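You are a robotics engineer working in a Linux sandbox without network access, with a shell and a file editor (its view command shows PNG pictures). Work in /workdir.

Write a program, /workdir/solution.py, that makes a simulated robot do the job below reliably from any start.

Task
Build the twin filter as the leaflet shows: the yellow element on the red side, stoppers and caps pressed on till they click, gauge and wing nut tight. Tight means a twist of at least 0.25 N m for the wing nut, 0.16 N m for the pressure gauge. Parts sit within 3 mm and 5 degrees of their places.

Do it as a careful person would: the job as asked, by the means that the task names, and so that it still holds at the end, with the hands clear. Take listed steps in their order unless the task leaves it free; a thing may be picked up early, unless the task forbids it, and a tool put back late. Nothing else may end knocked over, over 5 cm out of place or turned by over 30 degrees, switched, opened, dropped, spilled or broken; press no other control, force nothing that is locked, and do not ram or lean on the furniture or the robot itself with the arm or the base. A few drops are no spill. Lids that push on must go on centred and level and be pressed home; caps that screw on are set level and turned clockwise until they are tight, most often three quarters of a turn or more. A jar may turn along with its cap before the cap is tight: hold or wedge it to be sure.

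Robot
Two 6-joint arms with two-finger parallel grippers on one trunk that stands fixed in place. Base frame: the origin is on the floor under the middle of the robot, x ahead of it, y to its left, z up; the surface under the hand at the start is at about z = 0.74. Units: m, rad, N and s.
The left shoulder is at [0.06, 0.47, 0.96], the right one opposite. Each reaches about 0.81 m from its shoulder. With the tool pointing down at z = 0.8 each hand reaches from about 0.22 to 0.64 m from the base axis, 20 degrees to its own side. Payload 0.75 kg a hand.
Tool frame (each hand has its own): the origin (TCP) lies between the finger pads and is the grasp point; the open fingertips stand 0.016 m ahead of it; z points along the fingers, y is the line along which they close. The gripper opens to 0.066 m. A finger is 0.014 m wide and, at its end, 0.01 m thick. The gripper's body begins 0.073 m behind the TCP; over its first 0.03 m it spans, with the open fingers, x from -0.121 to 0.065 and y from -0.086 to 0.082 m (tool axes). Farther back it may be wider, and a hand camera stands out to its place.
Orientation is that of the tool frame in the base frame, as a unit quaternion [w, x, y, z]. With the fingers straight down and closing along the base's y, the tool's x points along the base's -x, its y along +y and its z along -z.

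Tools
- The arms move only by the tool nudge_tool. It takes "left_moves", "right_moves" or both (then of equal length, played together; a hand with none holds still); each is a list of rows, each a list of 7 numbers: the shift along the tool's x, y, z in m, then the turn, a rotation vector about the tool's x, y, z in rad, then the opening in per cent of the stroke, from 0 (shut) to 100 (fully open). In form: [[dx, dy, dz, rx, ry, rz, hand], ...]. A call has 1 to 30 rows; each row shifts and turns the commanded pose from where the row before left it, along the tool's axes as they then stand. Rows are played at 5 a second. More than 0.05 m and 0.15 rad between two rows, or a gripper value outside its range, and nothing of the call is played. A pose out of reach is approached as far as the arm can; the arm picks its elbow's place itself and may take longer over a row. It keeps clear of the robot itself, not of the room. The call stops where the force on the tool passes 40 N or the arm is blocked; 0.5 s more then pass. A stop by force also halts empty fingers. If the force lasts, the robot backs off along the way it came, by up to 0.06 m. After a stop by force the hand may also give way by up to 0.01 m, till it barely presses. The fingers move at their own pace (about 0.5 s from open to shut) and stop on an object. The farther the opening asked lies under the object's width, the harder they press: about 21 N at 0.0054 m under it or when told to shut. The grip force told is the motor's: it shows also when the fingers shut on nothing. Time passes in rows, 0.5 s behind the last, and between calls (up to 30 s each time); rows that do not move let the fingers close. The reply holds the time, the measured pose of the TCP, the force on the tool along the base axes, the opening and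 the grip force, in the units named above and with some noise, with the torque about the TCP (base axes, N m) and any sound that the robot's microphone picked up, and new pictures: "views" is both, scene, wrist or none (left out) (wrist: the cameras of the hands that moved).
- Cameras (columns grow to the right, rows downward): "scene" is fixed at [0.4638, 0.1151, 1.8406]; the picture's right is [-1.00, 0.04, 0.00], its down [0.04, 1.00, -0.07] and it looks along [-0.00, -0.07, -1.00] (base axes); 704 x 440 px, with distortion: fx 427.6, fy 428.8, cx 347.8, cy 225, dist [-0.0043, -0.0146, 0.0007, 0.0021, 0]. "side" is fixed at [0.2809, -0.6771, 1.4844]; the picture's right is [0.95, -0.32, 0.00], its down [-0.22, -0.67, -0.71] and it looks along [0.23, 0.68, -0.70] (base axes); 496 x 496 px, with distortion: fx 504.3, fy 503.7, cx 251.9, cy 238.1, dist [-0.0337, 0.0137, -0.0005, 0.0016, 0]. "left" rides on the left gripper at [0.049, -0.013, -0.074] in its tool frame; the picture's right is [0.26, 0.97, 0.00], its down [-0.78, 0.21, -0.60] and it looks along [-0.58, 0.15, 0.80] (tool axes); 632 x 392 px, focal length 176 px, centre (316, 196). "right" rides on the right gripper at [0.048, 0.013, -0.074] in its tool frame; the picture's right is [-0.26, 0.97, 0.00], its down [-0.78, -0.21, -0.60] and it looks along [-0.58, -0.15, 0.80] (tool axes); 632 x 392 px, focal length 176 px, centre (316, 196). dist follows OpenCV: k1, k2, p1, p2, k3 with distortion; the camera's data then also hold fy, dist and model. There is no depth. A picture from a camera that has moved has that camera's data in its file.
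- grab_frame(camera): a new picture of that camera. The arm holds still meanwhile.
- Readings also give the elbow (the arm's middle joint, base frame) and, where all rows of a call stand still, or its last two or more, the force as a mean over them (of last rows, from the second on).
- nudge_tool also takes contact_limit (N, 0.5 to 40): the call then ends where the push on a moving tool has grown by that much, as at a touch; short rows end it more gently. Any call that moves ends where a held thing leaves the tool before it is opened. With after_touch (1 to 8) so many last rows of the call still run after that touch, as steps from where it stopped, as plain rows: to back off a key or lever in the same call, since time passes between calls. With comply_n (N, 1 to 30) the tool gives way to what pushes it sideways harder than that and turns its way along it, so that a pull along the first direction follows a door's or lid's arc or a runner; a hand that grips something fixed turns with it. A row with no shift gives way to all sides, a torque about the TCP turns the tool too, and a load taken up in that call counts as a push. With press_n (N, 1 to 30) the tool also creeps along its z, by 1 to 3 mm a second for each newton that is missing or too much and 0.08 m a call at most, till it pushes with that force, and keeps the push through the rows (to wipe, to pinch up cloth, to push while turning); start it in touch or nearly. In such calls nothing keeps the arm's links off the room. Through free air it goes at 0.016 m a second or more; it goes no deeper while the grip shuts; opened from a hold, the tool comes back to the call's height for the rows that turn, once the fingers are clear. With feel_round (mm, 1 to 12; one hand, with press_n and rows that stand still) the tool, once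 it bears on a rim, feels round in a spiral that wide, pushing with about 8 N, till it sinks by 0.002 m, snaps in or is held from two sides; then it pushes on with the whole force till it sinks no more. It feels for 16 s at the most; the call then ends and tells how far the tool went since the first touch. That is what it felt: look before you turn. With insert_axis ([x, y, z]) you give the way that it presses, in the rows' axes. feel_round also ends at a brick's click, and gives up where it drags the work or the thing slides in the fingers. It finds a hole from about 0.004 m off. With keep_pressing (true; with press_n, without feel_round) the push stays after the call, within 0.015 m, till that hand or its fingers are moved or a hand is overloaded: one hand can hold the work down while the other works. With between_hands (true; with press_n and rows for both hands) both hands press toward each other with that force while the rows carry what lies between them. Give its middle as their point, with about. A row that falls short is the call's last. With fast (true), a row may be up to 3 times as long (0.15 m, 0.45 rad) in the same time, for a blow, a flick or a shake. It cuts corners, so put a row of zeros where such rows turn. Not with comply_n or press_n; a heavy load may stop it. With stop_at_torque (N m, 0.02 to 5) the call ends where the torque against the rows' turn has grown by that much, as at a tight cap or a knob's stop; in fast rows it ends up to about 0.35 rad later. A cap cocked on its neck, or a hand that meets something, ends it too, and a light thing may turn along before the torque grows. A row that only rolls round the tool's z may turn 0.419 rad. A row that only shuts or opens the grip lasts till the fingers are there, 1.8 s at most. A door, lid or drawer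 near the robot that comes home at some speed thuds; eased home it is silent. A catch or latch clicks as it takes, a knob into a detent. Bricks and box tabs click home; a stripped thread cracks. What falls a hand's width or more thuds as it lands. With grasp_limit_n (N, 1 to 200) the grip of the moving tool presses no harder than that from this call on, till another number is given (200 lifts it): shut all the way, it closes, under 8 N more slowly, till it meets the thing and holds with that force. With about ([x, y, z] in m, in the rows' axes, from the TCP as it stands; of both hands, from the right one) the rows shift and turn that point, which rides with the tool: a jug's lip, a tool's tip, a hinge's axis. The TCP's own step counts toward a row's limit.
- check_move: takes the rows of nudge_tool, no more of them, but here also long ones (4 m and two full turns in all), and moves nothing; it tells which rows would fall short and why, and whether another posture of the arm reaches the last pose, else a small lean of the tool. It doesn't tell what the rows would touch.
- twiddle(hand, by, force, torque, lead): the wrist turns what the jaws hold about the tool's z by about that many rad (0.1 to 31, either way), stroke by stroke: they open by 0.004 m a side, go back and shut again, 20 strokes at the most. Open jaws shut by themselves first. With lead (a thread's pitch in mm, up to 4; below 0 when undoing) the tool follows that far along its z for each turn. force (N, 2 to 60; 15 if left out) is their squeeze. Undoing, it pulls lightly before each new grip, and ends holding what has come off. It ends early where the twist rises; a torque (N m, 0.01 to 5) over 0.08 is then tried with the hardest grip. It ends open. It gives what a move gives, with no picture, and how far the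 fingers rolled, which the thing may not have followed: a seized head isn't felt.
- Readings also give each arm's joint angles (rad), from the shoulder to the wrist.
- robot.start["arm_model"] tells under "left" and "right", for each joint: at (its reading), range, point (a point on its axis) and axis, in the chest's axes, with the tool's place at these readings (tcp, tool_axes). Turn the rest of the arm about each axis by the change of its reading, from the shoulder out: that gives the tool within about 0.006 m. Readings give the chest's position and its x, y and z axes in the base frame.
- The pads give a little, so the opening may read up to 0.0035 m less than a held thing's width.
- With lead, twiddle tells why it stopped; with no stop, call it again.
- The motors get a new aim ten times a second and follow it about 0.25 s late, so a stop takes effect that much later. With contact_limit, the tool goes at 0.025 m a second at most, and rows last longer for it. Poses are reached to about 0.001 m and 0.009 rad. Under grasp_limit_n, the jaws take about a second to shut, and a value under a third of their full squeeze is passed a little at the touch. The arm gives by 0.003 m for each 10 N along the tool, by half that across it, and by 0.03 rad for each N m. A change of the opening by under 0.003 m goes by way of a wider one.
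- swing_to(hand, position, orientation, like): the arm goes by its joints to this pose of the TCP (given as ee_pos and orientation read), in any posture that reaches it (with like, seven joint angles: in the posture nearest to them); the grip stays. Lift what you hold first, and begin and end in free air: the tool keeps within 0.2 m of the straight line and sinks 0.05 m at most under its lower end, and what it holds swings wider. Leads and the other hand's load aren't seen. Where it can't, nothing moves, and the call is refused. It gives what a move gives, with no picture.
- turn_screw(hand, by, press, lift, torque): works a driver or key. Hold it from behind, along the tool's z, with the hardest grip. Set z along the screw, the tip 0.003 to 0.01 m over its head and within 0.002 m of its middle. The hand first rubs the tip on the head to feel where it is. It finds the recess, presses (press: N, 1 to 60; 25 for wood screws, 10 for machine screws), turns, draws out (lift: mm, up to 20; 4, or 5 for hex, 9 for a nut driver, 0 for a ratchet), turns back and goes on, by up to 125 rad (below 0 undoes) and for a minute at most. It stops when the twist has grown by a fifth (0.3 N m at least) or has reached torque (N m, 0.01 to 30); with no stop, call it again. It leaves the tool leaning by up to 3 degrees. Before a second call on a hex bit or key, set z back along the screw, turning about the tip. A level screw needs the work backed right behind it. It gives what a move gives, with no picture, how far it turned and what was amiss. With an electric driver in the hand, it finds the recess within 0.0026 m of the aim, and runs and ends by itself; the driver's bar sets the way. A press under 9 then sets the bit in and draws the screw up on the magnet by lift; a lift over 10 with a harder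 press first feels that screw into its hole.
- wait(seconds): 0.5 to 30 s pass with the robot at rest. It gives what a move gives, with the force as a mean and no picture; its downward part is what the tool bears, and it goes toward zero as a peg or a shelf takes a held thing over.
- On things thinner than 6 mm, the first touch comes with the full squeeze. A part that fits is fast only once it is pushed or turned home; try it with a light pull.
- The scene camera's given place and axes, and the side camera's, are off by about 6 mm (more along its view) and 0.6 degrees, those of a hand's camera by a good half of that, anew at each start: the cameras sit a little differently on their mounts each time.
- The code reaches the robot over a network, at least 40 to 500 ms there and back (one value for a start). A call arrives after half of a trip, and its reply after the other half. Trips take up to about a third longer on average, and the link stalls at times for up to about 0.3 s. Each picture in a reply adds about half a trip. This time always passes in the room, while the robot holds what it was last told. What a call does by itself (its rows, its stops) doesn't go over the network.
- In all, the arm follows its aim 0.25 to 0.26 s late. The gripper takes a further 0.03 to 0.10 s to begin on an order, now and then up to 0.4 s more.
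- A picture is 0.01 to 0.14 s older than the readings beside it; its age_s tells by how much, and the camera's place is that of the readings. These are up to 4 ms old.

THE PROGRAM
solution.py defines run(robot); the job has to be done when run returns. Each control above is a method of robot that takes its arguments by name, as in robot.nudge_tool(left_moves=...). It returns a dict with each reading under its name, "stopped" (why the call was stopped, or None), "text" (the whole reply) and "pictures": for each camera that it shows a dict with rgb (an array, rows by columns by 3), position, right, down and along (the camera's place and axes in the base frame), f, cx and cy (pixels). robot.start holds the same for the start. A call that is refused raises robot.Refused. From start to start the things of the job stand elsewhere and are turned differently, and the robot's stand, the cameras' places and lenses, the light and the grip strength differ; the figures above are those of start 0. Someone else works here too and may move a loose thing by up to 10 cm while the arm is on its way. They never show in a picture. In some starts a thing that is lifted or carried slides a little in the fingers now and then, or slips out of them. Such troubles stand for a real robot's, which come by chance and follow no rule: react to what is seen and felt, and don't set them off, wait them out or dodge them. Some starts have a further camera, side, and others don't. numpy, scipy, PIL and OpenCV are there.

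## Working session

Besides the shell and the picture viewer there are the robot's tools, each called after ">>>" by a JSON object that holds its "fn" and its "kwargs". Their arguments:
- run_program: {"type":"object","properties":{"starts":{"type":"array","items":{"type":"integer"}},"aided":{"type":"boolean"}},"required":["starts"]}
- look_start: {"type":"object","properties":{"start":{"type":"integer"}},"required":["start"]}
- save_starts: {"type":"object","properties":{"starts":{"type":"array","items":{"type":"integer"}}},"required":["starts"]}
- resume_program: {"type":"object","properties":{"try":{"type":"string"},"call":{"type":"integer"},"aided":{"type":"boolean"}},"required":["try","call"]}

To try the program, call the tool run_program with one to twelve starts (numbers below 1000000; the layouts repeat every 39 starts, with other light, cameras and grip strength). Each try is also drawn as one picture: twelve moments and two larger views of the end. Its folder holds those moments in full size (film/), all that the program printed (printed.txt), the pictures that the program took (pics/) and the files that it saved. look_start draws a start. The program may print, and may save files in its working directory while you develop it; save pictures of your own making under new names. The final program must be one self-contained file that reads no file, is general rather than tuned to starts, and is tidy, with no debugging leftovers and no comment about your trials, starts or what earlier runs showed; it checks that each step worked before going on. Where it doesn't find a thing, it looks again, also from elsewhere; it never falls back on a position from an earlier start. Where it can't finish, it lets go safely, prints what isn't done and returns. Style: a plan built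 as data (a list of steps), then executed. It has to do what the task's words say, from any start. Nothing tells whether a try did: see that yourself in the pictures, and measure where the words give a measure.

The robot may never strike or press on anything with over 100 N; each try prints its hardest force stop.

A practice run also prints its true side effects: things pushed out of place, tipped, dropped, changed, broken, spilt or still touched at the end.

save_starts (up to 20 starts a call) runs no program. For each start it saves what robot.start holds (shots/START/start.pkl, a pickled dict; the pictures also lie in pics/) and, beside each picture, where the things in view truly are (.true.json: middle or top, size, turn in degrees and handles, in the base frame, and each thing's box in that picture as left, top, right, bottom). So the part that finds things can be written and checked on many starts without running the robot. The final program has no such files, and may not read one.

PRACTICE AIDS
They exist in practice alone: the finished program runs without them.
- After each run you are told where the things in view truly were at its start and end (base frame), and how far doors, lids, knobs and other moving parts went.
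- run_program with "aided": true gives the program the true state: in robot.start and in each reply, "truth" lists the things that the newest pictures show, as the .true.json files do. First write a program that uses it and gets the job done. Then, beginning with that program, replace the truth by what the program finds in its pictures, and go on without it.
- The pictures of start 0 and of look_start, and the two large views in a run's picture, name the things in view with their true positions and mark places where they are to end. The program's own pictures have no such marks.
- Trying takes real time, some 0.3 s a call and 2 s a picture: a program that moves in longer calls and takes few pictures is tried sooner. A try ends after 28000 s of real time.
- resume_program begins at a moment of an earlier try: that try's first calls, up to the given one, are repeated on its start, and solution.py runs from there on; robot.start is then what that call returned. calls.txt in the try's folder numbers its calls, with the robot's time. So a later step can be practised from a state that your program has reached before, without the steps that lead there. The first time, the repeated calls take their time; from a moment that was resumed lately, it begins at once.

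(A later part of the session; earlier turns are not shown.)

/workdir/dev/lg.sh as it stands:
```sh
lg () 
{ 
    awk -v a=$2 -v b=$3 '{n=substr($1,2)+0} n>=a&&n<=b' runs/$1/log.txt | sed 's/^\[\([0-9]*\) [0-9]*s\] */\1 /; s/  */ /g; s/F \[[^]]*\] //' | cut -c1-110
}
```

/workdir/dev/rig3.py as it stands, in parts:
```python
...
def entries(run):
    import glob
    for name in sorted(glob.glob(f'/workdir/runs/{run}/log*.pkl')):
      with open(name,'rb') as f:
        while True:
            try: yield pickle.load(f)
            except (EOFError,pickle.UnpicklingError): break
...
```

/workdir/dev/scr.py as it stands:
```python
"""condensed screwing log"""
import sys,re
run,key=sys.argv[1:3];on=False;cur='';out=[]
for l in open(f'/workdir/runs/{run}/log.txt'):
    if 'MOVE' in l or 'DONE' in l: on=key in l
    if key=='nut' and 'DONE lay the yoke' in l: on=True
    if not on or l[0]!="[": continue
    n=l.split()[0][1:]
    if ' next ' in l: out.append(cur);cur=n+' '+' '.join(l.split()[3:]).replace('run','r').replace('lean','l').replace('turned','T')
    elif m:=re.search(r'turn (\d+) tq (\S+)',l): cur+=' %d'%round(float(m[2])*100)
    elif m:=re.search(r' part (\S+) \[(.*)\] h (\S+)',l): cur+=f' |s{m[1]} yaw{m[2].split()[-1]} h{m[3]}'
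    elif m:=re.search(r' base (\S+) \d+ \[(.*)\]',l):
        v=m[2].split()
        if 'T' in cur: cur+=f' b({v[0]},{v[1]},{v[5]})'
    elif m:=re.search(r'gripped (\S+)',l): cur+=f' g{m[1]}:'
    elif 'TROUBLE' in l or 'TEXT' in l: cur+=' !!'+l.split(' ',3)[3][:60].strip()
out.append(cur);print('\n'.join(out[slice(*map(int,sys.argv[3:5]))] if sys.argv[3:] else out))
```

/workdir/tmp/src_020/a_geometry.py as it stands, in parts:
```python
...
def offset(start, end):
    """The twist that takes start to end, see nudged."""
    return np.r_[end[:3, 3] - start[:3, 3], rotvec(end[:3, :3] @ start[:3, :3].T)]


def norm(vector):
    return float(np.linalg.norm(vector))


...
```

>>> {"fn": "run_program", "kwargs": {"starts": [71,72,73,75,77,102,87,41,57,146]}}

```text
start 71: the program ran to its end; ended at 2332 s after 1143 calls; force stops 0; side effects: none; picture: runs/021_start71/film.png
truly, at the start (base frame, m): filter base middle [0.367, -0.069, 0.832], turned -91.0 degrees; seal ring middle [0.425, 0.374, 0.742], turned 35.0 degrees; yellow filter element middle [0.513, 0.263, 0.777], turned -151.0 degrees; polished tube middle [0.533, 0.025, 0.797], turned -8.0 degrees; tube lid middle [0.496, -0.463, 0.755], turned -177.0 degrees; seal ring middle [0.325, 0.188, 0.751], turned -108.0 degrees; white filter element middle [0.478, -0.052, 0.777], turned -18.0 degrees; polished tube middle [0.498, -0.168, 0.797], turned 158.0 degrees; tube lid middle [0.452, -0.275, 0.755], turned 153.0 degrees; blue yoke middle [0.388, -0.416, 0.754], turned 55.0 degrees; green stopper middle [0.235, -0.003, 0.753], turned 135.0 degrees; red port cap middle [0.583, -0.185, 0.749], turned -95.0 degrees; green stopper middle [0.53, 0.131, 0.753], turned -38.0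 degrees; blue port cap middle [0.567, -0.348, 0.749], turned 124.0 degrees; wing nut middle [0.236, -0.347, 0.754], turned -163.0 degrees; pressure gauge middle [0.242, -0.17, 0.757], turned -15.0 degrees
truly, at the end (base frame, m): filter base middle [0.365, -0.071, 0.832], turned -92.0 degrees; seal ring middle [0.385, -0.014, 0.772], turned 76.0 degrees; yellow filter element middle [0.385, -0.013, 0.824], turned 176.0 degrees; polished tube middle [0.381, -0.129, 0.832], turned 63.0 degrees; tube lid middle [0.381, -0.129, 0.897], turned -120.0 degrees; seal ring middle [0.381, -0.129, 0.772], turned -142.0 degrees; white filter element middle [0.381, -0.129, 0.824], turned -21.0 degrees; polished tube middle [0.385, -0.013, 0.832], turned -176.0 degrees; tube lid middle [0.385, -0.013, 0.897], turned -165.0 degrees; blue yoke middle [0.384, -0.071, 0.908], turned 88.0 degrees; green stopper middle [0.385, -0.013, 0.865], turned 12.0 degrees; red port cap middle [0.331, 0.013, 0.782], turned 23.0 degrees; green stopper middle [0.381, -0.129, 0.865], turned -43.0 degrees; blue port cap middle [0.326, -0.151, 0.782], turned 137.0 degrees; wing nut middle [0.383, -0.071, 0.927], turned 9.0 degrees; pressure gauge middle [0.329, -0.069, 0.792], turned 147.0 degrees
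Trying again: the seal ring does not go on.
The twin filter is built.

start 72: the program ran to its end; ended at 2593 s after 1330 calls; force stops 0; side effects: none; picture: runs/021_start72/film.png
truly, at the start (base frame, m): filter base middle [0.359, 0.043, 0.832], turned 96.0 degrees; seal ring middle [0.479, 0.403, 0.742], turned -90.0 degrees; yellow filter element middle [0.354, 0.461, 0.777], turned -178.0 degrees; polished tube middle [0.635, 0.169, 0.797], turned -33.0 degrees; tube lid middle [0.548, -0.269, 0.755], turned -36.0 degrees; seal ring middle [0.336, 0.309, 0.756], turned -61.0 degrees; white filter element middle [0.301, 0.441, 0.777], turned -93.0 degrees; polished tube middle [0.608, 0.039, 0.797], turned -22.0 degrees; tube lid middle [0.647, -0.284, 0.755], turned 173.0 degrees; blue yoke middle [0.483, -0.194, 0.751], turned -7.0 degrees; green stopper middle [0.581, 0.284, 0.753], turned -116.0 degrees; red port cap middle [0.51, -0.025, 0.749], turned 151.0 degrees; green stopper middle [0.25, 0.344, 0.753], turned -19.0 degrees; blue port cap middle [0.503, 0.075, 0.749], turned 53.0 degrees; wing nut middle [0.504, -0.096, 0.753], turned -31.0 degrees; pressure gauge middle [0.645, -0.139, 0.757], turned -120.0 degrees
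truly, at the end (base frame, m): filter base middle [0.344, 0.021, 0.832], turned 88.0 degrees; seal ring middle [0.325, -0.036, 0.772], turned 129.0 degrees; yellow filter element middle [0.325, -0.036, 0.824], turned -119.0 degrees; polished tube middle [0.325, -0.036, 0.832], turned -78.0 degrees; tube lid middle [0.325, -0.035, 0.897], turned -8.0 degrees; seal ring middle [0.328, 0.08, 0.772], turned -25.0 degrees; white filter element middle [0.328, 0.079, 0.824], turned -138.0 degrees; polished tube middle [0.328, 0.08, 0.832], turned -111.0 degrees; tube lid middle [0.328, 0.08, 0.897], turned -143.0 degrees; blue yoke middle [0.325, 0.022, 0.908], turned 89.0 degrees; green stopper middle [0.325, -0.036, 0.865], turned -163.0 degrees; red port cap middle [0.378, -0.061, 0.782], turned -169.0 degrees; green stopper middle [0.328, 0.079, 0.865], turned -72.0 degrees; blue port cap middle [0.382, 0.102, 0.782], turned 53.0 degrees; wing nut middle [0.326, 0.022, 0.927], turned -18.0 degrees; pressure gauge middle [0.38, 0.021, 0.792], turned -62.0 degrees
Trying again: the wing nut seems to have moved.
Trying again: the seal ring has slipped out.
Trying again: the wing nut is not where it was.
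Trying again: the jaws did not close on the wing nut.
The twin filter is built.

start 73: the program ran to its end; ended at 2508 s after 1135 calls; force stops 0; side effects: none; picture: runs/021_start73/film.png
truly, at the start (base frame, m): filter base middle [0.37, -0.05, 0.832], turned -90.0 degrees; seal ring middle [0.298, 0.332, 0.742], turned 148.0 degrees; yellow filter element middle [0.467, 0.276, 0.777], turned -34.0 degrees; polished tube middle [0.587, -0.081, 0.797], turned 121.0 degrees; tube lid middle [0.508, -0.182, 0.755], turned -176.0 degrees; seal ring middle [0.256, 0.017, 0.742], turned -79.0 degrees; white filter element middle [0.523, 0.187, 0.777], turned 14.0 degrees; polished tube middle [0.468, 0.116, 0.797], turned -169.0 degrees; tube lid middle [0.46, -0.452, 0.755], turned -72.0 degrees; blue yoke middle [0.252, -0.459, 0.746], turned -66.0 degrees; green stopper middle [0.454, 0.208, 0.753], turned 7.0 degrees; red port cap middle [0.488, -0.053, 0.749], turned -74.0 degrees; green stopper middle [0.229, -0.135, 0.753], turned 98.0 degrees; blue port cap middle [0.484, -0.271, 0.749], turned 67.0 degrees; wing nut middle [0.234, -0.06, 0.753], turned 135.0 degrees; pressure gauge middle [0.559, -0.284, 0.757], turned -131.0 degrees
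truly, at the end (base frame, m): filter base middle [0.364, -0.048, 0.832], turned -92.0 degrees; seal ring middle [0.381, -0.106, 0.772], turned 101.0 degrees; yellow filter element middle [0.384, 0.01, 0.824], turned -110.0 degrees; polished tube middle [0.381, -0.106, 0.832], turned -168.0 degrees; tube lid middle [0.385, 0.01, 0.897], turned -162.0 degrees; seal ring middle [0.384, 0.01, 0.772], turned 32.0 degrees; white filter element middle [0.381, -0.106, 0.824], turned 85.0 degrees; polished tube middle [0.385, 0.009, 0.832], turned 171.0 degrees; tube lid middle [0.381, -0.106, 0.897], turned 2.0 degrees; blue yoke middle [0.384, -0.048, 0.908], turned -92.0 degrees; green stopper middle [0.384, 0.01, 0.865], turned -85.0 degrees; red port cap middle [0.331, 0.035, 0.782], turned -40.0 degrees; green stopper middle [0.381, -0.106, 0.865], turned 121.0 degrees; blue port cap middle [0.326, -0.129, 0.782], turned 124.0 degrees; wing nut middle [0.382, -0.049, 0.927], turned -32.0 degrees; pressure gauge middle [0.328, -0.047, 0.792], turned -50.0 degrees
Trying again: the left arm was stopped: stopped in row 9 (left hand): the held thing left the tool; the commanded pose is now the measured one.
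Trying again: the left arm was stopped: stopped in row 7 (left hand): the held thing left the tool; the commanded pose is now the measured one.
The twin filter is built.

start 75: the program ran to its end; ended at 2232 s after 1208 calls; force stops 0; side effects: none; picture: runs/021_start75/film.png
truly, at the start (base frame, m): filter base middle [0.441, 0.032, 0.832], turned -90.0 degrees; seal ring middle [0.3, 0.198, 0.747], turned 12.0 degrees; yellow filter element middle [0.485, 0.276, 0.777], turned 155.0 degrees; polished tube middle [0.579, 0.152, 0.797], turned -129.0 degrees; tube lid middle [0.517, -0.179, 0.755], turned 9.0 degrees; seal ring middle [0.291, 0.022, 0.742], turned 74.0 degrees; white filter element middle [0.624, 0.239, 0.777], turned -126.0 degrees; polished tube middle [0.666, 0.1, 0.797], turned -69.0 degrees; tube lid middle [0.55, -0.298, 0.755], turned -46.0 degrees; blue yoke middle [0.407, -0.259, 0.765], turned 104.0 degrees; green stopper middle [0.319, 0.382, 0.762], turned 108.0 degrees; red port cap middle [0.602, -0.172, 0.749], turned 92.0 degrees; green stopper middle [0.279, 0.32, 0.753], turned 121.0 degrees; blue port cap middle [0.637, -0.041, 0.749], turned -158.0 degrees; wing nut middle [0.476, -0.278, 0.753], turned -61.0 degrees; pressure gauge middle [0.29, -0.214, 0.766], turned -48.0 degrees
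truly, at the end (base frame, m): filter base middle [0.432, 0.02, 0.832], turned -89.0 degrees; seal ring middle [0.45, 0.078, 0.772], turned 85.0 degrees; yellow filter element middle [0.45, 0.078, 0.824], turned 109.0 degrees; polished tube middle [0.45, 0.079, 0.832], turned -144.0 degrees; tube lid middle [0.45, 0.079, 0.897], turned -19.0 degrees; seal ring middle [0.452, -0.038, 0.772], turned 91.0 degrees; white filter element middle [0.451, -0.038, 0.824], turned -81.0 degrees; polished tube middle [0.452, -0.038, 0.832], turned -128.0 degrees; tube lid middle [0.452, -0.038, 0.897], turned -1.0 degrees; blue yoke middle [0.45, 0.021, 0.908], turned -89.0 degrees; green stopper middle [0.45, 0.078, 0.865], turned 83.0 degrees; red port cap middle [0.395, 0.102, 0.782], turned 137.0 degrees; green stopper middle [0.451, -0.038, 0.865], turned -100.0 degrees; blue port cap middle [0.398, -0.062, 0.782], turned -89.0 degrees; wing nut middle [0.45, 0.02, 0.927], turned -164.0 degrees; pressure gauge middle [0.396, 0.02, 0.792], turned -123.0 degrees
The twin filter is built.

start 77: the program ran to its end; ended at 2829 s after 1310 calls; force stops 0; side effects: none; picture: runs/021_start77/film.png
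truly, at the start (base frame, m): filter base middle [0.396, 0.061, 0.832], turned -94.0 degrees; seal ring middle [0.303, 0.312, 0.756], turned 42.0 degrees; yellow filter element middle [0.534, 0.041, 0.777], turned -90.0 degrees; polished tube middle [0.526, 0.163, 0.797], turned 176.0 degrees; tube lid middle [0.251, -0.051, 0.755], turned -166.0 degrees; seal ring middle [0.24, 0.103, 0.742], turned -59.0 degrees; white filter element middle [0.422, 0.262, 0.777], turned 149.0 degrees; polished tube middle [0.578, -0.135, 0.797], turned -14.0 degrees; tube lid middle [0.55, -0.048, 0.755], turned -125.0 degrees; blue yoke middle [0.337, -0.337, 0.746], turned -172.0 degrees; green stopper middle [0.542, 0.353, 0.753], turned -1.0 degrees; red port cap middle [0.503, -0.147, 0.749], turned -77.0 degrees; green stopper middle [0.397, 0.415, 0.753], turned 142.0 degrees; blue port cap middle [0.522, -0.219, 0.749], turned -125.0 degrees; wing nut middle [0.23, -0.167, 0.753], turned 162.0 degrees; pressure gauge middle [0.374, -0.125, 0.766], turned -29.0 degrees
truly, at the end (base frame, m): filter base middle [0.393, 0.049, 0.832], turned -93.0 degrees; seal ring middle [0.415, 0.106, 0.772], turned 6.0 degrees; yellow filter element middle [0.415, 0.106, 0.824], turned -123.0 degrees; polished tube middle [0.415, 0.105, 0.832], turned 173.0 degrees; tube lid middle [0.415, 0.106, 0.897], turned -55.0 degrees; seal ring middle [0.408, -0.01, 0.772], turned 91.0 degrees; white filter element middle [0.408, -0.01, 0.824], turned 177.0 degrees; polished tube middle [0.408, -0.01, 0.832], turned 14.0 degrees; tube lid middle [0.408, -0.01, 0.897], turned -113.0 degrees; blue yoke middle [0.412, 0.048, 0.908], turned 87.0 degrees; green stopper middle [0.415, 0.106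, 0.865], turned -28.0 degrees; red port cap middle [0.362, 0.133, 0.782], turned -8.0 degrees; green stopper middle [0.408, -0.01, 0.865], turned -116.0 degrees; blue port cap middle [0.353, -0.031, 0.782], turned -55.0 degrees; wing nut middle [0.411, 0.048, 0.927], turned 40.0 degrees; pressure gauge middle [0.357, 0.051, 0.792], turned 86.0 degrees
Trying again: the base is not where it was.
Standing back: the right arm was stopped: stopped in row 13 (right hand): the held thing left the tool; the commanded pose is now the measured one.
Trying again: the seal ring does not sit in the fingers as it should.
Trying again: the base is not where it was.
Trying again: the wing nut is not where it was.
The twin filter is built.

start 102: the program ran to its end; ended at 2574 s after 1199 calls; force stops 0; side effects: none; picture: runs/021_start102/film.png
truly, at the start (base frame, m): filter base middle [0.338, -0.153, 0.832], turned 59.0 degrees; seal ring middle [0.567, 0.005, 0.742], turned 109.0 degrees; yellow filter element middle [0.497, -0.025, 0.777], turned 7.0 degrees; polished tube middle [0.602, -0.111, 0.797], turned -160.0 degrees; tube lid middle [0.638, -0.47, 0.755], turned -51.0 degrees; seal ring middle [0.479, 0.161, 0.742], turned -147.0 degrees; white filter element middle [0.395, 0.245, 0.777], turned 104.0 degrees; polished tube middle [0.606, -0.222, 0.797], turned -23.0 degrees; tube lid middle [0.517, -0.49, 0.755], turned -79.0 degrees; blue yoke middle [0.535, -0.349, 0.753], turned 95.0 degrees; green stopper middle [0.328, 0.05, 0.763], turned 9.0 degrees; red port cap middle [0.565, -0.348, 0.749], turned 158.0 degrees; green stopper middle [0.335, 0.226, 0.753], turned -133.0 degrees; blue port cap middle [0.466, -0.43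, 0.749], turned 92.0 degrees; wing nut middle [0.384, -0.573, 0.753], turned 73.0 degrees; pressure gauge middle [0.278, -0.438, 0.766], turned 77.0 degrees
truly, at the end (base frame, m): filter base middle [0.335, -0.167, 0.832], turned 55.0 degrees; seal ring middle [0.353, -0.109, 0.772], turned 93.0 degrees; yellow filter element middle [0.288, -0.204, 0.824], turned 76.0 degrees; polished tube middle [0.288, -0.204, 0.832], turned -60.0 degrees; tube lid middle [0.353, -0.109, 0.897], turned 5.0 degrees; seal ring middle [0.288, -0.204, 0.772], turned -3.0 degrees; white filter element middle [0.353, -0.109, 0.824], turned -20.0 degrees; polished tube middle [0.353, -0.108, 0.832], turned -149.0 degrees; tube lid middle [0.288, -0.204, 0.897], turned -23.0 degrees; blue yoke middle [0.321, -0.158, 0.908], turned 56.0 degrees; green stopper middle [0.288, -0.204, 0.865], turned 22.0 degrees; red port cap middle [0.318, -0.255, 0.782], turned -173.0 degrees; green stopper middle [0.353, -0.109, 0.865], turned -33.0 degrees; blue port cap middle [0.412, -0.12, 0.782], turned 132.0 degrees; wing nut middle [0.321, -0.157, 0.927], turned 104.0 degrees; pressure gauge middle [0.365, -0.187, 0.792], turned 128.0 degrees
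Trying again: no polished tube is in sight.
Trying again: the right arm was stopped: stopped in row 7 (right hand): the held thing left the tool; the commanded pose is now the measured one.
Trying again: the yoke had to be pushed over.
Trying again: the right arm was stopped: stopped in row 1 (right hand): the held thing left the tool; the commanded pose is now the measured one.
The twin filter is built.

start 87: the program ran to its end; ended at 2337 s after 1258 calls; force stops 0; side effects: none; picture: runs/021_start87/film.png
truly, at the start (base frame, m): filter base middle [0.383, -0.133, 0.832], turned -90.0 degrees; seal ring middle [0.28, 0.126, 0.748], turned -154.0 degrees; yellow filter element middle [0.594, -0.017, 0.777], turned -87.0 degrees; polished tube middle [0.524, -0.016, 0.797], turned -125.0 degrees; tube lid middle [0.533, -0.493, 0.755], turned 21.0 degrees; seal ring middle [0.245, 0.223, 0.742], turned 18.0 degrees; white filter element middle [0.261, -0.042, 0.777], turned 39.0 degrees; polished tube middle [0.566, -0.158, 0.797], turned -109.0 degrees; tube lid middle [0.678, -0.424, 0.755], turned 1.0 degrees; blue yoke middle [0.545, -0.355, 0.757], turned 104.0 degrees; green stopper middle [0.224, -0.145, 0.753], turned -180.0 degrees; green stopper middle [0.524, 0.167, 0.753], turned -129.0 degrees; blue port cap middle [0.297, -0.543, 0.749], turned 157.0 degrees; wing nut middle [0.22, -0.36, 0.753], turned -101.0 degrees; pressure gauge middle [0.494, -0.19, 0.757], turned 93.0 degrees; seal board middle [0.369, 0.099, 0.751], turned -83.0 degrees
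truly, at the end (base frame, m): filter base middle [0.383, -0.133, 0.832], turned -90.0 degrees; seal ring middle [0.4, -0.075, 0.772], turned -55.0 degrees; yellow filter element middle [0.401, -0.074, 0.824], turned -163.0 degrees; polished tube middle [0.401, -0.075, 0.832], turned -136.0 degrees; tube lid middle [0.4, -0.075, 0.897], turned 81.0 degrees; seal ring middle [0.402, -0.191, 0.772], turned -99.0 degrees; white filter element middle [0.401, -0.191, 0.824], turned 42.0 degrees; polished tube middle [0.401, -0.191, 0.832], turned -94.0 degrees; tube lid middle [0.402, -0.191, 0.897], turned 48.0 degrees; blue yoke middle [0.401, -0.134, 0.908], turned -90.0 degrees; green stopper middle [0.401, -0.074, 0.865], turned 166.0 degrees; red port cap middle [0.347, -0.051, 0.782], turned -33.0 degrees; green stopper middle [0.401, -0.191, 0.865], turned 157.0 degrees; blue port cap middle [0.347, -0.215, 0.782], turned -157.0 degrees; wing nut middle [0.401, -0.133, 0.927], turned -87.0 degrees; pressure gauge middle [0.347, -0.133, 0.792], turned 34.0 degrees
Trying again: the right arm was stopped: stopped in row 12 (right hand): the held thing left the tool; the commanded pose is now the measured one.
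The twin filter is built.

start 41: the program ran to its end; ended at 2052 s after 1071 calls; force stops 0; side effects: none; picture: runs/021_start41/film.png
truly, at the start (base frame, m): filter base middle [0.369, 0.02, 0.832], turned -89.0 degrees; seal ring middle [0.5, 0.03, 0.742], turned -148.0 degrees; yellow filter element middle [0.483, 0.293, 0.777], turned 46.0 degrees; polished tube middle [0.451, 0.202, 0.797], turned 46.0 degrees; tube lid middle [0.533, -0.192, 0.755], turned -20.0 degrees; seal ring middle [0.227, 0.047, 0.742], turned 40.0 degrees; white filter element middle [0.5, 0.115, 0.777], turned 98.0 degrees; polished tube middle [0.468, -0.317, 0.797], turned 153.0 degrees; tube lid middle [0.536, -0.418, 0.755], turned 95.0 degrees; blue yoke middle [0.33, -0.206, 0.765], turned -175.0 degrees; green stopper middle [0.212, 0.196, 0.754], turned -118.0 degrees; red port cap middle [0.598, -0.016, 0.749], turned 157.0 degrees; green stopper middle [0.595, 0.161, 0.753], turned 38.0 degrees; blue port cap middle [0.545, -0.337, 0.749], turned 179.0 degrees; wing nut middle [0.226, -0.299, 0.753], turned -59.0 degrees; pressure gauge middle [0.253, -0.082, 0.757], turned -24.0 degrees
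truly, at the end (base frame, m): filter base middle [0.358, 0.028, 0.832], turned -91.0 degrees; seal ring middle [0.376, -0.03, 0.772], turned -93.0 degrees; polished tube middle [0.377, 0.086, 0.832], turned 15.0 degrees; tube lid middle [0.378, 0.085, 0.897], turned 38.0 degrees; seal ring middle [0.378, 0.086, 0.772], turned 39.0 degrees; white filter element middle [0.375, -0.031, 0.824], turned 82.0 degrees; polished tube middle [0.376, -0.03, 0.832], turned -149.0 degrees; tube lid middle [0.376, -0.031, 0.897], turned -171.0 degrees; blue yoke middle [0.376, 0.026, 0.908], turned -90.0 degrees; green stopper middle [0.375, -0.031, 0.865], turned 16.0 degrees; red port cap middle [0.323, 0.11, 0.782], turned 156.0 degrees; green stopper middle [0.377, 0.085, 0.865], turned 20.0 degrees; blue port cap middle [0.321, -0.054, 0.782], turned -42.0 degrees; wing nut middle [0.376, 0.028, 0.927], turned 140.0 degrees; pressure gauge middle [0.322, 0.028, 0.792], turned 125.0 degrees
The twin filter is built.

start 57: the program ran to its end; ended at 2253 s after 1240 calls; force stops 0; side effects: none; picture: runs/021_start57/film.png
truly, at the start (base frame, m): filter base middle [0.372, -0.011, 0.832], turned -37.0 degrees; seal ring middle [0.359, 0.203, 0.756], turned -124.0 degrees; yellow filter element middle [0.515, 0.202, 0.777], turned -27.0 degrees; polished tube middle [0.617, 0.165, 0.797], turned -10.0 degrees; tube lid middle [0.525, -0.211, 0.755], turned -21.0 degrees; seal ring middle [0.453, 0.387, 0.742], turned -69.0 degrees; white filter element middle [0.306, 0.356, 0.777], turned -93.0 degrees; polished tube middle [0.585, -0.022, 0.797], turned 87.0 degrees; tube lid middle [0.658, -0.225, 0.755], turned 116.0 degrees; blue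 yoke middle [0.425, -0.445, 0.746], turned 141.0 degrees; green stopper middle [0.5, 0.312, 0.753], turned 101.0 degrees; red port cap middle [0.626, -0.325, 0.749], turned -33.0 degrees; green stopper middle [0.56, 0.273, 0.753], turned 95.0 degrees; blue port cap middle [0.433, -0.411, 0.752], turned 169.0 degrees; wing nut middle [0.314, -0.368, 0.762], turned 134.0 degrees; pressure gauge middle [0.298, -0.25, 0.766], turned 112.0 degrees
truly, at the end (base frame, m): filter base middle [0.357, -0.052, 0.832], turned -41.0 degrees; seal ring middle [0.325, -0.001, 0.772], turned 83.0 degrees; yellow filter element middle [0.325, -0.001, 0.824], turned -39.0 degrees; polished tube middle [0.325, -0.001, 0.832], turned -41.0 degrees; tube lid middle [0.325, -0.001, 0.897], turned 13.0 degrees; seal ring middle [0.413, -0.076, 0.772], turned -179.0 degrees; white filter element middle [0.413, -0.077, 0.824], turned 7.0 degrees; polished tube middle [0.413, -0.077, 0.832], turned 136.0 degrees; tube lid middle [0.414, -0.077, 0.897], turned 165.0 degrees; blue yoke middle [0.369, -0.038, 0.908], turned -41.0 degrees; green stopper middle [0.325, -0.001, 0.865], turned 61.0 degrees; red port cap middle [0.271, -0.026, 0.782], turned 18.0 degrees; green stopper middle [0.413, -0.077, 0.865], turned 113.0 degrees; blue port cap middle [0.396, -0.133, 0.782], turned -11.0 degrees; wing nut middle [0.369, -0.039, 0.927], turned 66.0 degrees; pressure gauge middle [0.334, -0.08, 0.792], turned 26.0 degrees
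Trying again: the green stopper is not where it was.
The twin filter is built.

start 146: the program ran to its end; ended at 2388 s after 1194 calls; force stops 0; side effects: none; picture: runs/021_start146/film.png
truly, at the start (base frame, m): filter base middle [0.398, 0.015, 0.832], turned -89.0 degrees; seal ring middle [0.575, 0.318, 0.742], turned -31.0 degrees; yellow filter element middle [0.594, 0.167, 0.777], turned 47.0 degrees; polished tube middle [0.56, 0.084, 0.797], turned -113.0 degrees; tube lid middle [0.533, -0.177, 0.755], turned -68.0 degrees; seal ring middle [0.348, 0.385, 0.742], turned -138.0 degrees; white filter element middle [0.499, 0.239, 0.777], turned -47.0 degrees; polished tube middle [0.528, -0.039, 0.797], turned -152.0 degrees; tube lid middle [0.537, -0.387, 0.755], turned 10.0 degrees; blue yoke middle [0.389, -0.358, 0.755], turned -78.0 degrees; green stopper middle [0.524, 0.173, 0.753], turned 150.0 degrees; red port cap middle [0.612, -0.017, 0.749], turned -108.0 degrees; green stopper middle [0.279, -0.046, 0.753], turned -106.0 degrees; blue port cap middle [0.617, -0.221, 0.749], turned 139.0 degrees; wing nut middle [0.312, -0.405, 0.749], turned 171.0 degrees; pressure gauge middle [0.516, -0.271, 0.757], turned -71.0 degrees
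truly, at the end (base frame, m): filter base middle [0.389, 0.028, 0.832], turned -88.0 degrees; seal ring middle [0.405, 0.087, 0.772], turned -46.0 degrees; yellow filter element middle [0.406, 0.087, 0.824], turned 17.0 degrees; polished tube middle [0.405, 0.086, 0.832], turned -126.0 degrees; tube lid middle [0.409, -0.029, 0.897], turned -52.0 degrees; seal ring middle [0.409, -0.029, 0.772], turned 48.0 degrees; white filter element middle [0.409, -0.03, 0.824], turned 76.0 degrees; polished tube middle [0.408, -0.029, 0.832], turned -149.0 degrees; tube lid middle [0.406, 0.086, 0.897], turned -19.0 degrees; blue yoke middle [0.408, 0.028, 0.908], turned 92.0 degrees; green stopper middle [0.406, 0.087, 0.865], turned 128.0 degrees; red port cap middle [0.35, 0.109, 0.782], turned -123.0 degrees; green stopper middle [0.409, -0.03, 0.865], turned -120.0 degrees; blue port cap middle [0.355, -0.055, 0.782], turned -145.0 degrees; wing nut middle [0.407, 0.029, 0.927], turned -41.0 degrees; pressure gauge middle [0.353, 0.027, 0.792], turned 19.0 degrees
Trying again: the right fingers met something.
Trying again: the right arm was stopped: stopped in row 6 (right hand): the held thing left the tool; the commanded pose is now the measured one.
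The twin filter is built.
```

```bash
cd /workdir; cat > tmp/a20.py <<'E'
import sys,glob,os,re; sys.path[:0]=['/workdir/dev']
from rig3 import *
for d in sorted(glob.glob('/workdir/runs/'+sys.argv[1]+'_*')):
    run=os.path.basename(d);marks={}
    for l in open(d+'/log.txt'):
        m=re.match(r'\[(\d+) .* MOVE (.*?) \|',l)
        if m: marks[int(m[1])]=next(s.kind.name.split()[-1] for s in PLAN if s.name==m[2])
    out=[];last=None;name=''
    for e in entries(run):
        if e['n'] in marks:
            B=e['ctx']['base']
            if last is not None:
                t=tw(offset(last,B))
                if norm(t[:2])>2.5 or abs(t[5])>1.5: out.append('%s(%.0f,%.0f,%.0f°)'%(name,t[0],t[1],t[5]))
            last,name=B,marks[e['n']]
    t=tw(offset(last,e['ctx']['base']));out.append('%s(%.0f,%.0f,%.0f°)'%(name,t[0],t[1],t[5]))
    print(run,*out,flush=True)
E
cd dev; python ../tmp/a20.py 021; python ../tmp/a20.py 018; python scr.py 021_start57 gauge | cut -c1-170;  python scr.py 021_start57 nut | cut -c1-170
```

```text
021_start102 gauge(-3,-13,-3°) element(-1,-3,-0°) nut(0,0,-0°)
021_start146 gauge(-5,-1,1°) nut(-4,12,1°)
021_start41 gauge(-10,6,-2°) nut(-1,1,0°)
021_start57 gauge(-8,-30,-4°) cap(-0,-4,-1°) nut(-7,-7,1°)
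021_start71 ring(-2,-4,-1°) nut(-1,1,0°)
021_start72 gauge(-13,-20,-6°) nut(-1,0,-0°)
021_start73 gauge(-5,2,-1°) nut(-1,-1,-0°)
021_start75 gauge(-6,-6,1°) nut(-5,-6,-1°)
021_start77 gauge(-1,-8,2°) cap(3,-0,0°) nut(0,-0,-0°)
021_start87 cap(1,-3,0°) ring(3,2,0°) nut(0,1,-0°)
018_start107 gauge(-3,-2,1°) nut(0,0,0°)
018_start40 gauge(-6,5,-2°) ring(2,-4,0°) nut(-0,-4,-1°)
018_start42 nut(-1,1,-0°)
018_start43 gauge(-1,-13,-4°) nut(-1,-1,0°)
018_start45 gauge(0,0,0°)
018_start49 gauge(-14,8,-4°) nut(-0,0,-0°)
018_start50 gauge(3,7,-2°) nut(-7,-5,-3°)
018_start52 nut(-0,-0,-0°)
018_start53 gauge(-5,-4,1°) cap(-3,-1,-2°) nut(-0,-1,-0°)
018_start78 gauge(-14,25,-16°) cap(-2,2,-0°) tube(1,-3,1°) lid(-3,4,-1°) nut(0,-1,0°)
 g38.3: 9 5 5
88 right 40 cost -1.3 l 30 |s0.75 yaw0. h3.4 g38.5: 16 18 14
101 right 40 cost -1.4 l 30 |s0.75 yaw-0. h3.1 g38.3: 13 17 15
113 right 40 cost -1.5 l 20 |s0.80 yaw-0. h2.8 g38.6: 5 1
124 right 40 cost -1.4 l 30 |s0.84 yaw-0. h2.6 g38.5: 13 7 4
137 right 40 cost -1.5 l 20 |s0.83 yaw0. h2.4 g38.4: 10 11 3 3 5 5
152 right 40 cost -1.6 l 40 |s0.87 yaw-0. h2.3 g38.8: 12 13 15
164 right 40 cost -1.5 l 40 |s0.85 yaw-0. h2.1 g38.7: 16 8 11 12 12 20 15 17
182 right 40 cost -1.4 l 40 |s0.84 yaw-0. h1.8 g38.4: 12 12 13 10 15 15 16 7
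199 right 40 cost -1.4 l 40 |s0.85 yaw0. h1.6 g38.4: 13 8 14 9 17 14 12 15
216 right 40 cost -1.4 l 50 |s0.83 yaw0. h1.3 g38.6: 18 13 14 11 12 12 14 12 9
235 right 40 cost -1.3 l 30 |s0.85 yaw-0. h0.8 g38.4: 9 7 12 11 11 7 4
252 right 40 cost -1.4 l 20 |s0.85 yaw-0. h0.5 g38.3: 7 2 5 6 -1 1
268 right 40 cost -1.6 l 40 |s0.80 yaw-0. h0.5 g38.2: 14 14 13 13 15 13 12
284 right 40 cost -1.4 l 30 |s0.82 yaw-0. h0.2 g38.5: 13 12 14 12 7 8 1
300 right 40 cost -1.7 l 40 |s0.85 yaw-0. h0.0 g38.1: 23 31 35 95 90
314 right 40 cost -11.5 l 40 |s0.84 yaw-0. h-0.1 g38.6: 53 55
 g46.1: -4 -1
972 right 18 cost -5.6 l 0 |s0.74 yaw73.5 h8.4
975 right 48 cost -5.9 l 0 |s0.77 yaw0. h8.5 g46.8: 4 0 5 4 9 5
991 right 48 cost -5.9 l 0 |s0.76 yaw-0. h7.6 g47.0: 7 5 8 6 4 5
1007 right 48 cost -5.9 l 0 |s0.76 yaw-0.3 h7.1 g47.2: 8 5 5 6 4 6
1025 right 48 cost -5.9 l 0 |s0.76 yaw-0.4 h6.5 g47.3: 6 8 6 7 4 5
1041 right 48 cost -5.9 l 0 |s0.77 yaw-0.6 h5.8 g46.9: 8 9 7 1 6 2
1057 right 48 cost -5.9 l 0 |s0.76 yaw-0.1 h5.3 g47.0: 3 6 5 3 2 4
1074 right 48 cost -5.9 l 0 |s0.75 yaw-0.3 h4.8 g47.1: 5 7 4 7 7 3
1090 right 48 cost -5.9 l 0 |s0.74 yaw-0.4 h3.9 g47.1: 4 4 4 6 6 7
1107 right 48 cost -5.9 l 0 |s0.75 yaw-0.2 h3.4 g47.2: 6 9 4 3 9 3
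1124 right 48 cost -5.9 l 0 |s0.76 yaw-0. h2.8 g46.9: 6 7 4 5 6 4
1141 right 48 cost -5.9 l 0 |s0.75 yaw-0.3 h2.1 g46.7: 7 5 5 6 7 4 5 1 8 4 9 4 6 7 10 8 5 6
1170 right 48 cost -5.9 l 0 |s0.75 yaw-0.4 h1.6 g46.9: 11 6 6 5 2 7 12 7 3 6 6 2 1 7 9 1 3 5
1198 right 48 cost -5.9 l 0 |s0.74 yaw-0.3 h1.2 g47.0: 5 6 5 8 5 11 9 14 17 20 26 36 34
1221 right 18 cost -15.5 l 0 |s0.68 yaw0.5 h0.4 g16.9: 10 6 36 43 44 50 54
```

```bash
cd /workdir; source dev/lg.sh; for r in 71 72 77 102 146 73 87 57; do echo "== $r"; grep "TROUBLE\|weak\|STOCK missing \['" runs/021_start$r/log.txt | cut -c1-110; done
```

```text
== 71
[258 576s]   weak polished tube 0.40 252/310 None 
[327 704s]   weak polished tube 0.40 252/310 None 
[378 801s]   weak polished tube 0.40 252/310 None 
[462 983s] TROUBLE the seal ring does not go on
[476 1015s]   weak polished tube 0.40 252/310 None 
[527 1118s]   weak polished tube 0.40 252/310 None 
[560 1178s]   weak polished tube 0.40 252/310 None 
[602 1254s]   weak polished tube 0.39 252/310 None 
[647 1340s]   weak polished tube 0.38 252/310 None 
[674 1396s]   weak polished tube 0.39 252/310 None 
[723 1482s]   weak polished tube 0.39 252/310 None 
== 72
[553 1033s]   weak wing nut 0.28 114/212 None 
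[553 1033s] TROUBLE the wing nut seems to have moved
[606 1156s] TROUBLE the seal ring has slipped out
[977 1835s] TROUBLE the wing nut is not where it was
[1180 2289s] TROUBLE the jaws did not close on the wing nut
== 77
[447 962s] TROUBLE the base is not where it was
[450 970s] TROUBLE back the right arm was stopped: stopped in row 13 (right hand): the held thing left the too
[520 1131s] TROUBLE the seal ring does not sit in the fingers as it should
[957 2006s] TROUBLE the base is not where it was
[990 2100s] TROUBLE the wing nut is not where it was
== 102
[61 201s] STOCK missing ['polished tube']
[596 1237s] TROUBLE no polished tube is in sight
[615 1295s] STOCK missing ['polished tube']
[626 1347s] TROUBLE the right arm was stopped: stopped in row 7 (right hand): the held thing left the tool; th
[814 1747s] TROUBLE the yoke had to be pushed over
[843 1828s] TROUBLE the right arm was stopped: stopped in row 1 (right hand): the held thing left the tool; th
== 146
[854 1619s] TROUBLE the right fingers met something
[896 1734s] TROUBLE the right arm was stopped: stopped in row 6 (right hand): the held thing left the tool; th
== 73
[600 1320s] TROUBLE the left arm was stopped: stopped in row 9 (left hand): the held thing left the tool; the 
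[633 1441s] TROUBLE the left arm was stopped: stopped in row 7 (left hand): the held thing left the tool; the 
== 87
[962 1739s] TROUBLE the right arm was stopped: stopped in row 12 (right hand): the held thing left the tool; t
== 57
[672 1211s] TROUBLE the green stopper is not where it was
```

```bash
cd /workdir; source dev/lg.sh; lg 021_start77 425 525 | grep -v "^[0-9]* \(to \|cal\)" | head -70; echo; lg 021_start77 940 1012 | head -50
```

```text
426 base 0.63 474 [ 0.5 0.3 0. -0.1 0. -0. ]
426 inspect 0.75 128 False [-0. 0.2 0.8 -0.2 0. -0. ]
426 DONE lay a seal ring on the red side None
429 MOVE lay a seal ring on the blue side | right seal ring cost 2.4 cpu 71
429 grasp 0 lean -20 az 21 cost 2.4 raised 0.0
432 sight 0.79 237 sur 3 False [ 0.3 0.5 1.7 -0. -0. -0. ]
432 grasp 0 lean -20 az 21 cost 2.4 raised 0.0
434 sight 0.78 222 sur 1 False [-0.9 0.1 0. 0.2 0. -0. ]
434 grasp 0 lean -20 az 21 cost 2.7 raised 0.0
440 at grasp 5 [ 2. 2.2 2.7 0.6 -0.1 -0.1] 
443 gripped 52.2 force 22.1
445 held 0.77 208 False [ 0.5 -0.8 -1.8 0.1 0.1 -0. ] op 52.2
447 held 0.67 208 False [ 0.3 -0.8 -1.1 0.4 -0.1 0. ] op 52.3
447 base 0.40 279 [-1. 0.6 0.6 -0. 0. -0.2]
447 base 0.40 279 [-1. 0.6 0.6 -0. 0. -0.2]
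447 TROUBLE the base is not where it was
450 TEXT ['stopped in row 13 (right hand): the held thing left the tool; the commanded pose is now the measure
450 TROUBLE back the right arm was stopped: stopped in row 13 (right hand): the held thing left the tool; the 
456 scene base 0.74 [-1. 0.6 0. 0. 0. -0.2]
471 found seal ring 1.18 [ 405. -256. 759.] tilt 17 
471 STOCK missing []
471 MOVE lay a seal ring on the blue side | right seal ring cost 1.2 cpu 88
471 grasp 0 lean 20 az 12 cost 1.2 raised 0.0
473 sight 0.74 233 sur 14 False [-0.1 0.4 1.8 -1.6 0.3 -0.6]
473 grasp 0 lean 20 az 12 cost 1.3 raised 0.0
475 sight 0.75 232 sur 7 False [-0. -0.2 -0.7 -1.2 -0.1 0.1]
475 grasp 0 lean 20 az 12 cost 1.3 raised 0.0
478 at grasp 0 [-0.4 -0.6 -1.1 -0.3 0.2 0.1] 
480 gripped 53.3 force 21.7
482 held 0.70 223 False [-0.6 -0.9 0.4 1. -1. -0.4] op 53.3
484 held 0.69 223 False [-0.5 -0.9 0.4 1.1 -0.9 -0.4] op 53.3
484 base 0.59 289 [ 1.7 0.1 -0. -0. -0. 0. ]
484 hover [-0.4 -1. 50.7] tilt 0.2 op 53.3 
486 held 0.69 223 False [-0.5 -0.9 0.3 1. -0.9 -0.4] op 53.3
486 base 0.61 258 [-0.2 -0.3 0. 0. 0. -0.2]
486 hover [-0. 1. 43.2] tilt 0.1 op 53.3 
488 held 0.69 223 False [-0.5 -0.9 0.3 1. -0.9 -0.4] op 53.3
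488 base 0.57 233 [ 0. 0.1 0.3 -0. 0. 0.1]
488 hover [ 0.8 -1.1 41.9] tilt 0.2 op 53.3 
490 held 0.69 223 False [-0.5 -0.9 0.3 1. -0.9 -0.4] op 53.3
490 base 0.61 258 [ 0.4 0.1 0.6 -0. -0. -0. ]
490 hover [ 0.9 -0.3 43.6] tilt 0.3 op 53.3 
492 held 0.69 223 False [-0.5 -0.9 0.3 1. -1. -0.4] op 53.3
492 base 0.57 232 [-0.4 0.4 0.6 0. 0. 0. ]
492 hover [ 1.1 -0.5 41.3] tilt 0.1 op 53.3 
494 held 0.70 223 False [-0.5 -0.9 0.3 1. -0.9 -0.4] op 53.3
494 base 0.59 231 [-0.2 -0.3 0.8 0. 0. -0. ]
494 hover [ 1.1 -0.4 41.4] tilt 0.3 op 53.3 
496 held 0.68 223 False [-0.5 -0.9 0.4 1. -0.9 -0.4] op 53.3
496 base 0.60 270 [ 0.1 0.5 0.6 0.1 -0. 0.1]
496 hover [-0.7 0.9 45.6] tilt 0.1 op 53.3 
504 held 0.66 223 False [-0.5 -0.9 0.3 1. -0.9 -0.4] op 53.3
504 base 0.59 133 [-0. -0.2 0.3 0.1 0. 0. ]
504 hover [ 0.6 -0.8 20.8] tilt 0.3 op 53.3 
506 held 0.63 223 False [-0.5 -0.9 0.3 1.1 -0.8 -0.4] op 53.3
506 base 0.54 131 [ 0.1 -0.4 0.1 0. 0. -0. ]
506 hover [ 0.8 -0.8 18.4] tilt 0.4 op 53.3 
508 held 0.65 223 False [-0.5 -0.9 0.3 1.1 -1. -0.4] op 53.3
508 base 0.59 130 [ 0.3 -0.1 -0.2 0.1 0.1 -0.2]
508 hover [ 1.2 -0.2 18.7] tilt 0.3 op 53.3 
510 held 0.65 223 False [-0.5 -0.9 0.3 1.1 -0.7 -0.4] op 53.3
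510 base 0.57 128 [-0.2 0.2 -0.1 0. 0.1 -0. ]
510 hover [ 1.2 0.1 19.7] tilt 0.4 op 53.3 
512 held 0.66 223 False [-0.5 -0.9 0.3 1. -0.9 -0.4] op 53.3
512 base 0.55 136 [-0.2 1. 1.5 0.1 0.1 0.2]
512 hover [-0.9 -0.1 20.9] tilt 0.6 op 53.3 
514 held 0.66 223 False [-0.5 -0.9 0.3 1. -0.9 -0.4] op 53.3
514 base 0.59 137 [ 0.5 -0.5 0.7 0.1 0.1 -0. ]
514 hover [-1. -0.1 22.1] tilt 0.1 op 53.3 
520 held 0.32 222 False [-0.9 -0.8 -2.1 -0.3 -0.1 0.1] op 53.3

941 MOVE screw on the wing nut | right wing nut cost 3.8 cpu 176
941 grasp 1 lean 40 az 0 cost 3.8 raised 0.0
944 sight 0.71 145 sur 5 False [ 0.5 2.1 1.7 0. -0.3 -0.1]
944 grasp 1 lean 40 az 0 cost 3.8 raised 0.0
946 sight 0.71 139 sur 0 False [ 0.1 -0.6 0. -0. -0. -0.1]
946 grasp 1 lean 40 az 0 cost 3.8 raised 0.0
949 at grasp 0 [ 1.3 1.5 0.9 0.2 -0.2 -0.1] 
951 gripped 17.1 force 21.6
953 held 0.66 121 False [-0.1 -0.7 -1.2 -0.3 -0.3 -0.1] op 17.1
955 held 0.67 120 False [-0.3 -0.7 -0.9 -0.5 -0.5 -0.1] op 17.1
955 base 0.43 78 [ 1.2 1.8 0.6 0. -0. -0.2]
955 hover [ 1.8 1.2 25.5] tilt 0.3 op 17.1 
957 held 0.69 120 False [-0.3 -0.7 -0.7 -0.5 -0.4 -0.1] op 17.1
957 base 0.39 69 [-0.3 0.7 0.4 0.1 -0. -0.1]
957 base 0.33 39 [-0.8 -1.3 0.1 -0.1 0.1 6.3]
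957 TROUBLE the base is not where it was
963 to 5 [0.1 0.5 4.9] tilt 0.1 op 17.1 
964 to 2 [0.6 0.4 2.9] tilt 0.3 op 17.1 
965 to -1 [1.5 0.4 3.3] tilt 0.4 op 17.1 
966 to -4 [1.3 0.3 1.3] tilt 0.2 op 17.1 
971 scene base 0.78 [-1.6 -2.4 0.1 0. 0. 0. ]
988 STOCK missing []
988 MOVE screw on the wing nut | right wing nut cost 3.4 cpu 187
988 grasp 0 lean 40 az 1 cost 3.4 raised 0.0
990 sight 0.31 146 sur 2 False [-1.3 -3. 0.5 -0. 0.2 0.1]
990 TROUBLE the wing nut is not where it was
992 scene base 0.79 [-0. -0. 0.2 0. 0. 0. ]
1007 found wing nut 0.87 [ 408. -481. 754.] tilt 3 
1007 STOCK missing []
1007 MOVE screw on the wing nut | right wing nut cost 3.6 cpu 230
1007 grasp 1 lean 30 az 0 cost 4.8 raised 0.0
1009 sight 0.73 153 sur 4 False [ 0.2 0.1 1.6 -0.7 1.1 -0.5]
1009 grasp 1 lean 30 az 0 cost 3.8 raised 0.0
1011 sight 0.73 143 sur 2 False [-0.7 0.4 0.5 -0.3 0.3 -0.1]
1011 grasp 1 lean 30 az 0 cost 3.8 raised 0.0
```

```bash
cd /workdir/dev; python pics.py 021_start77 447 520 957 990
```

```text
ok
```

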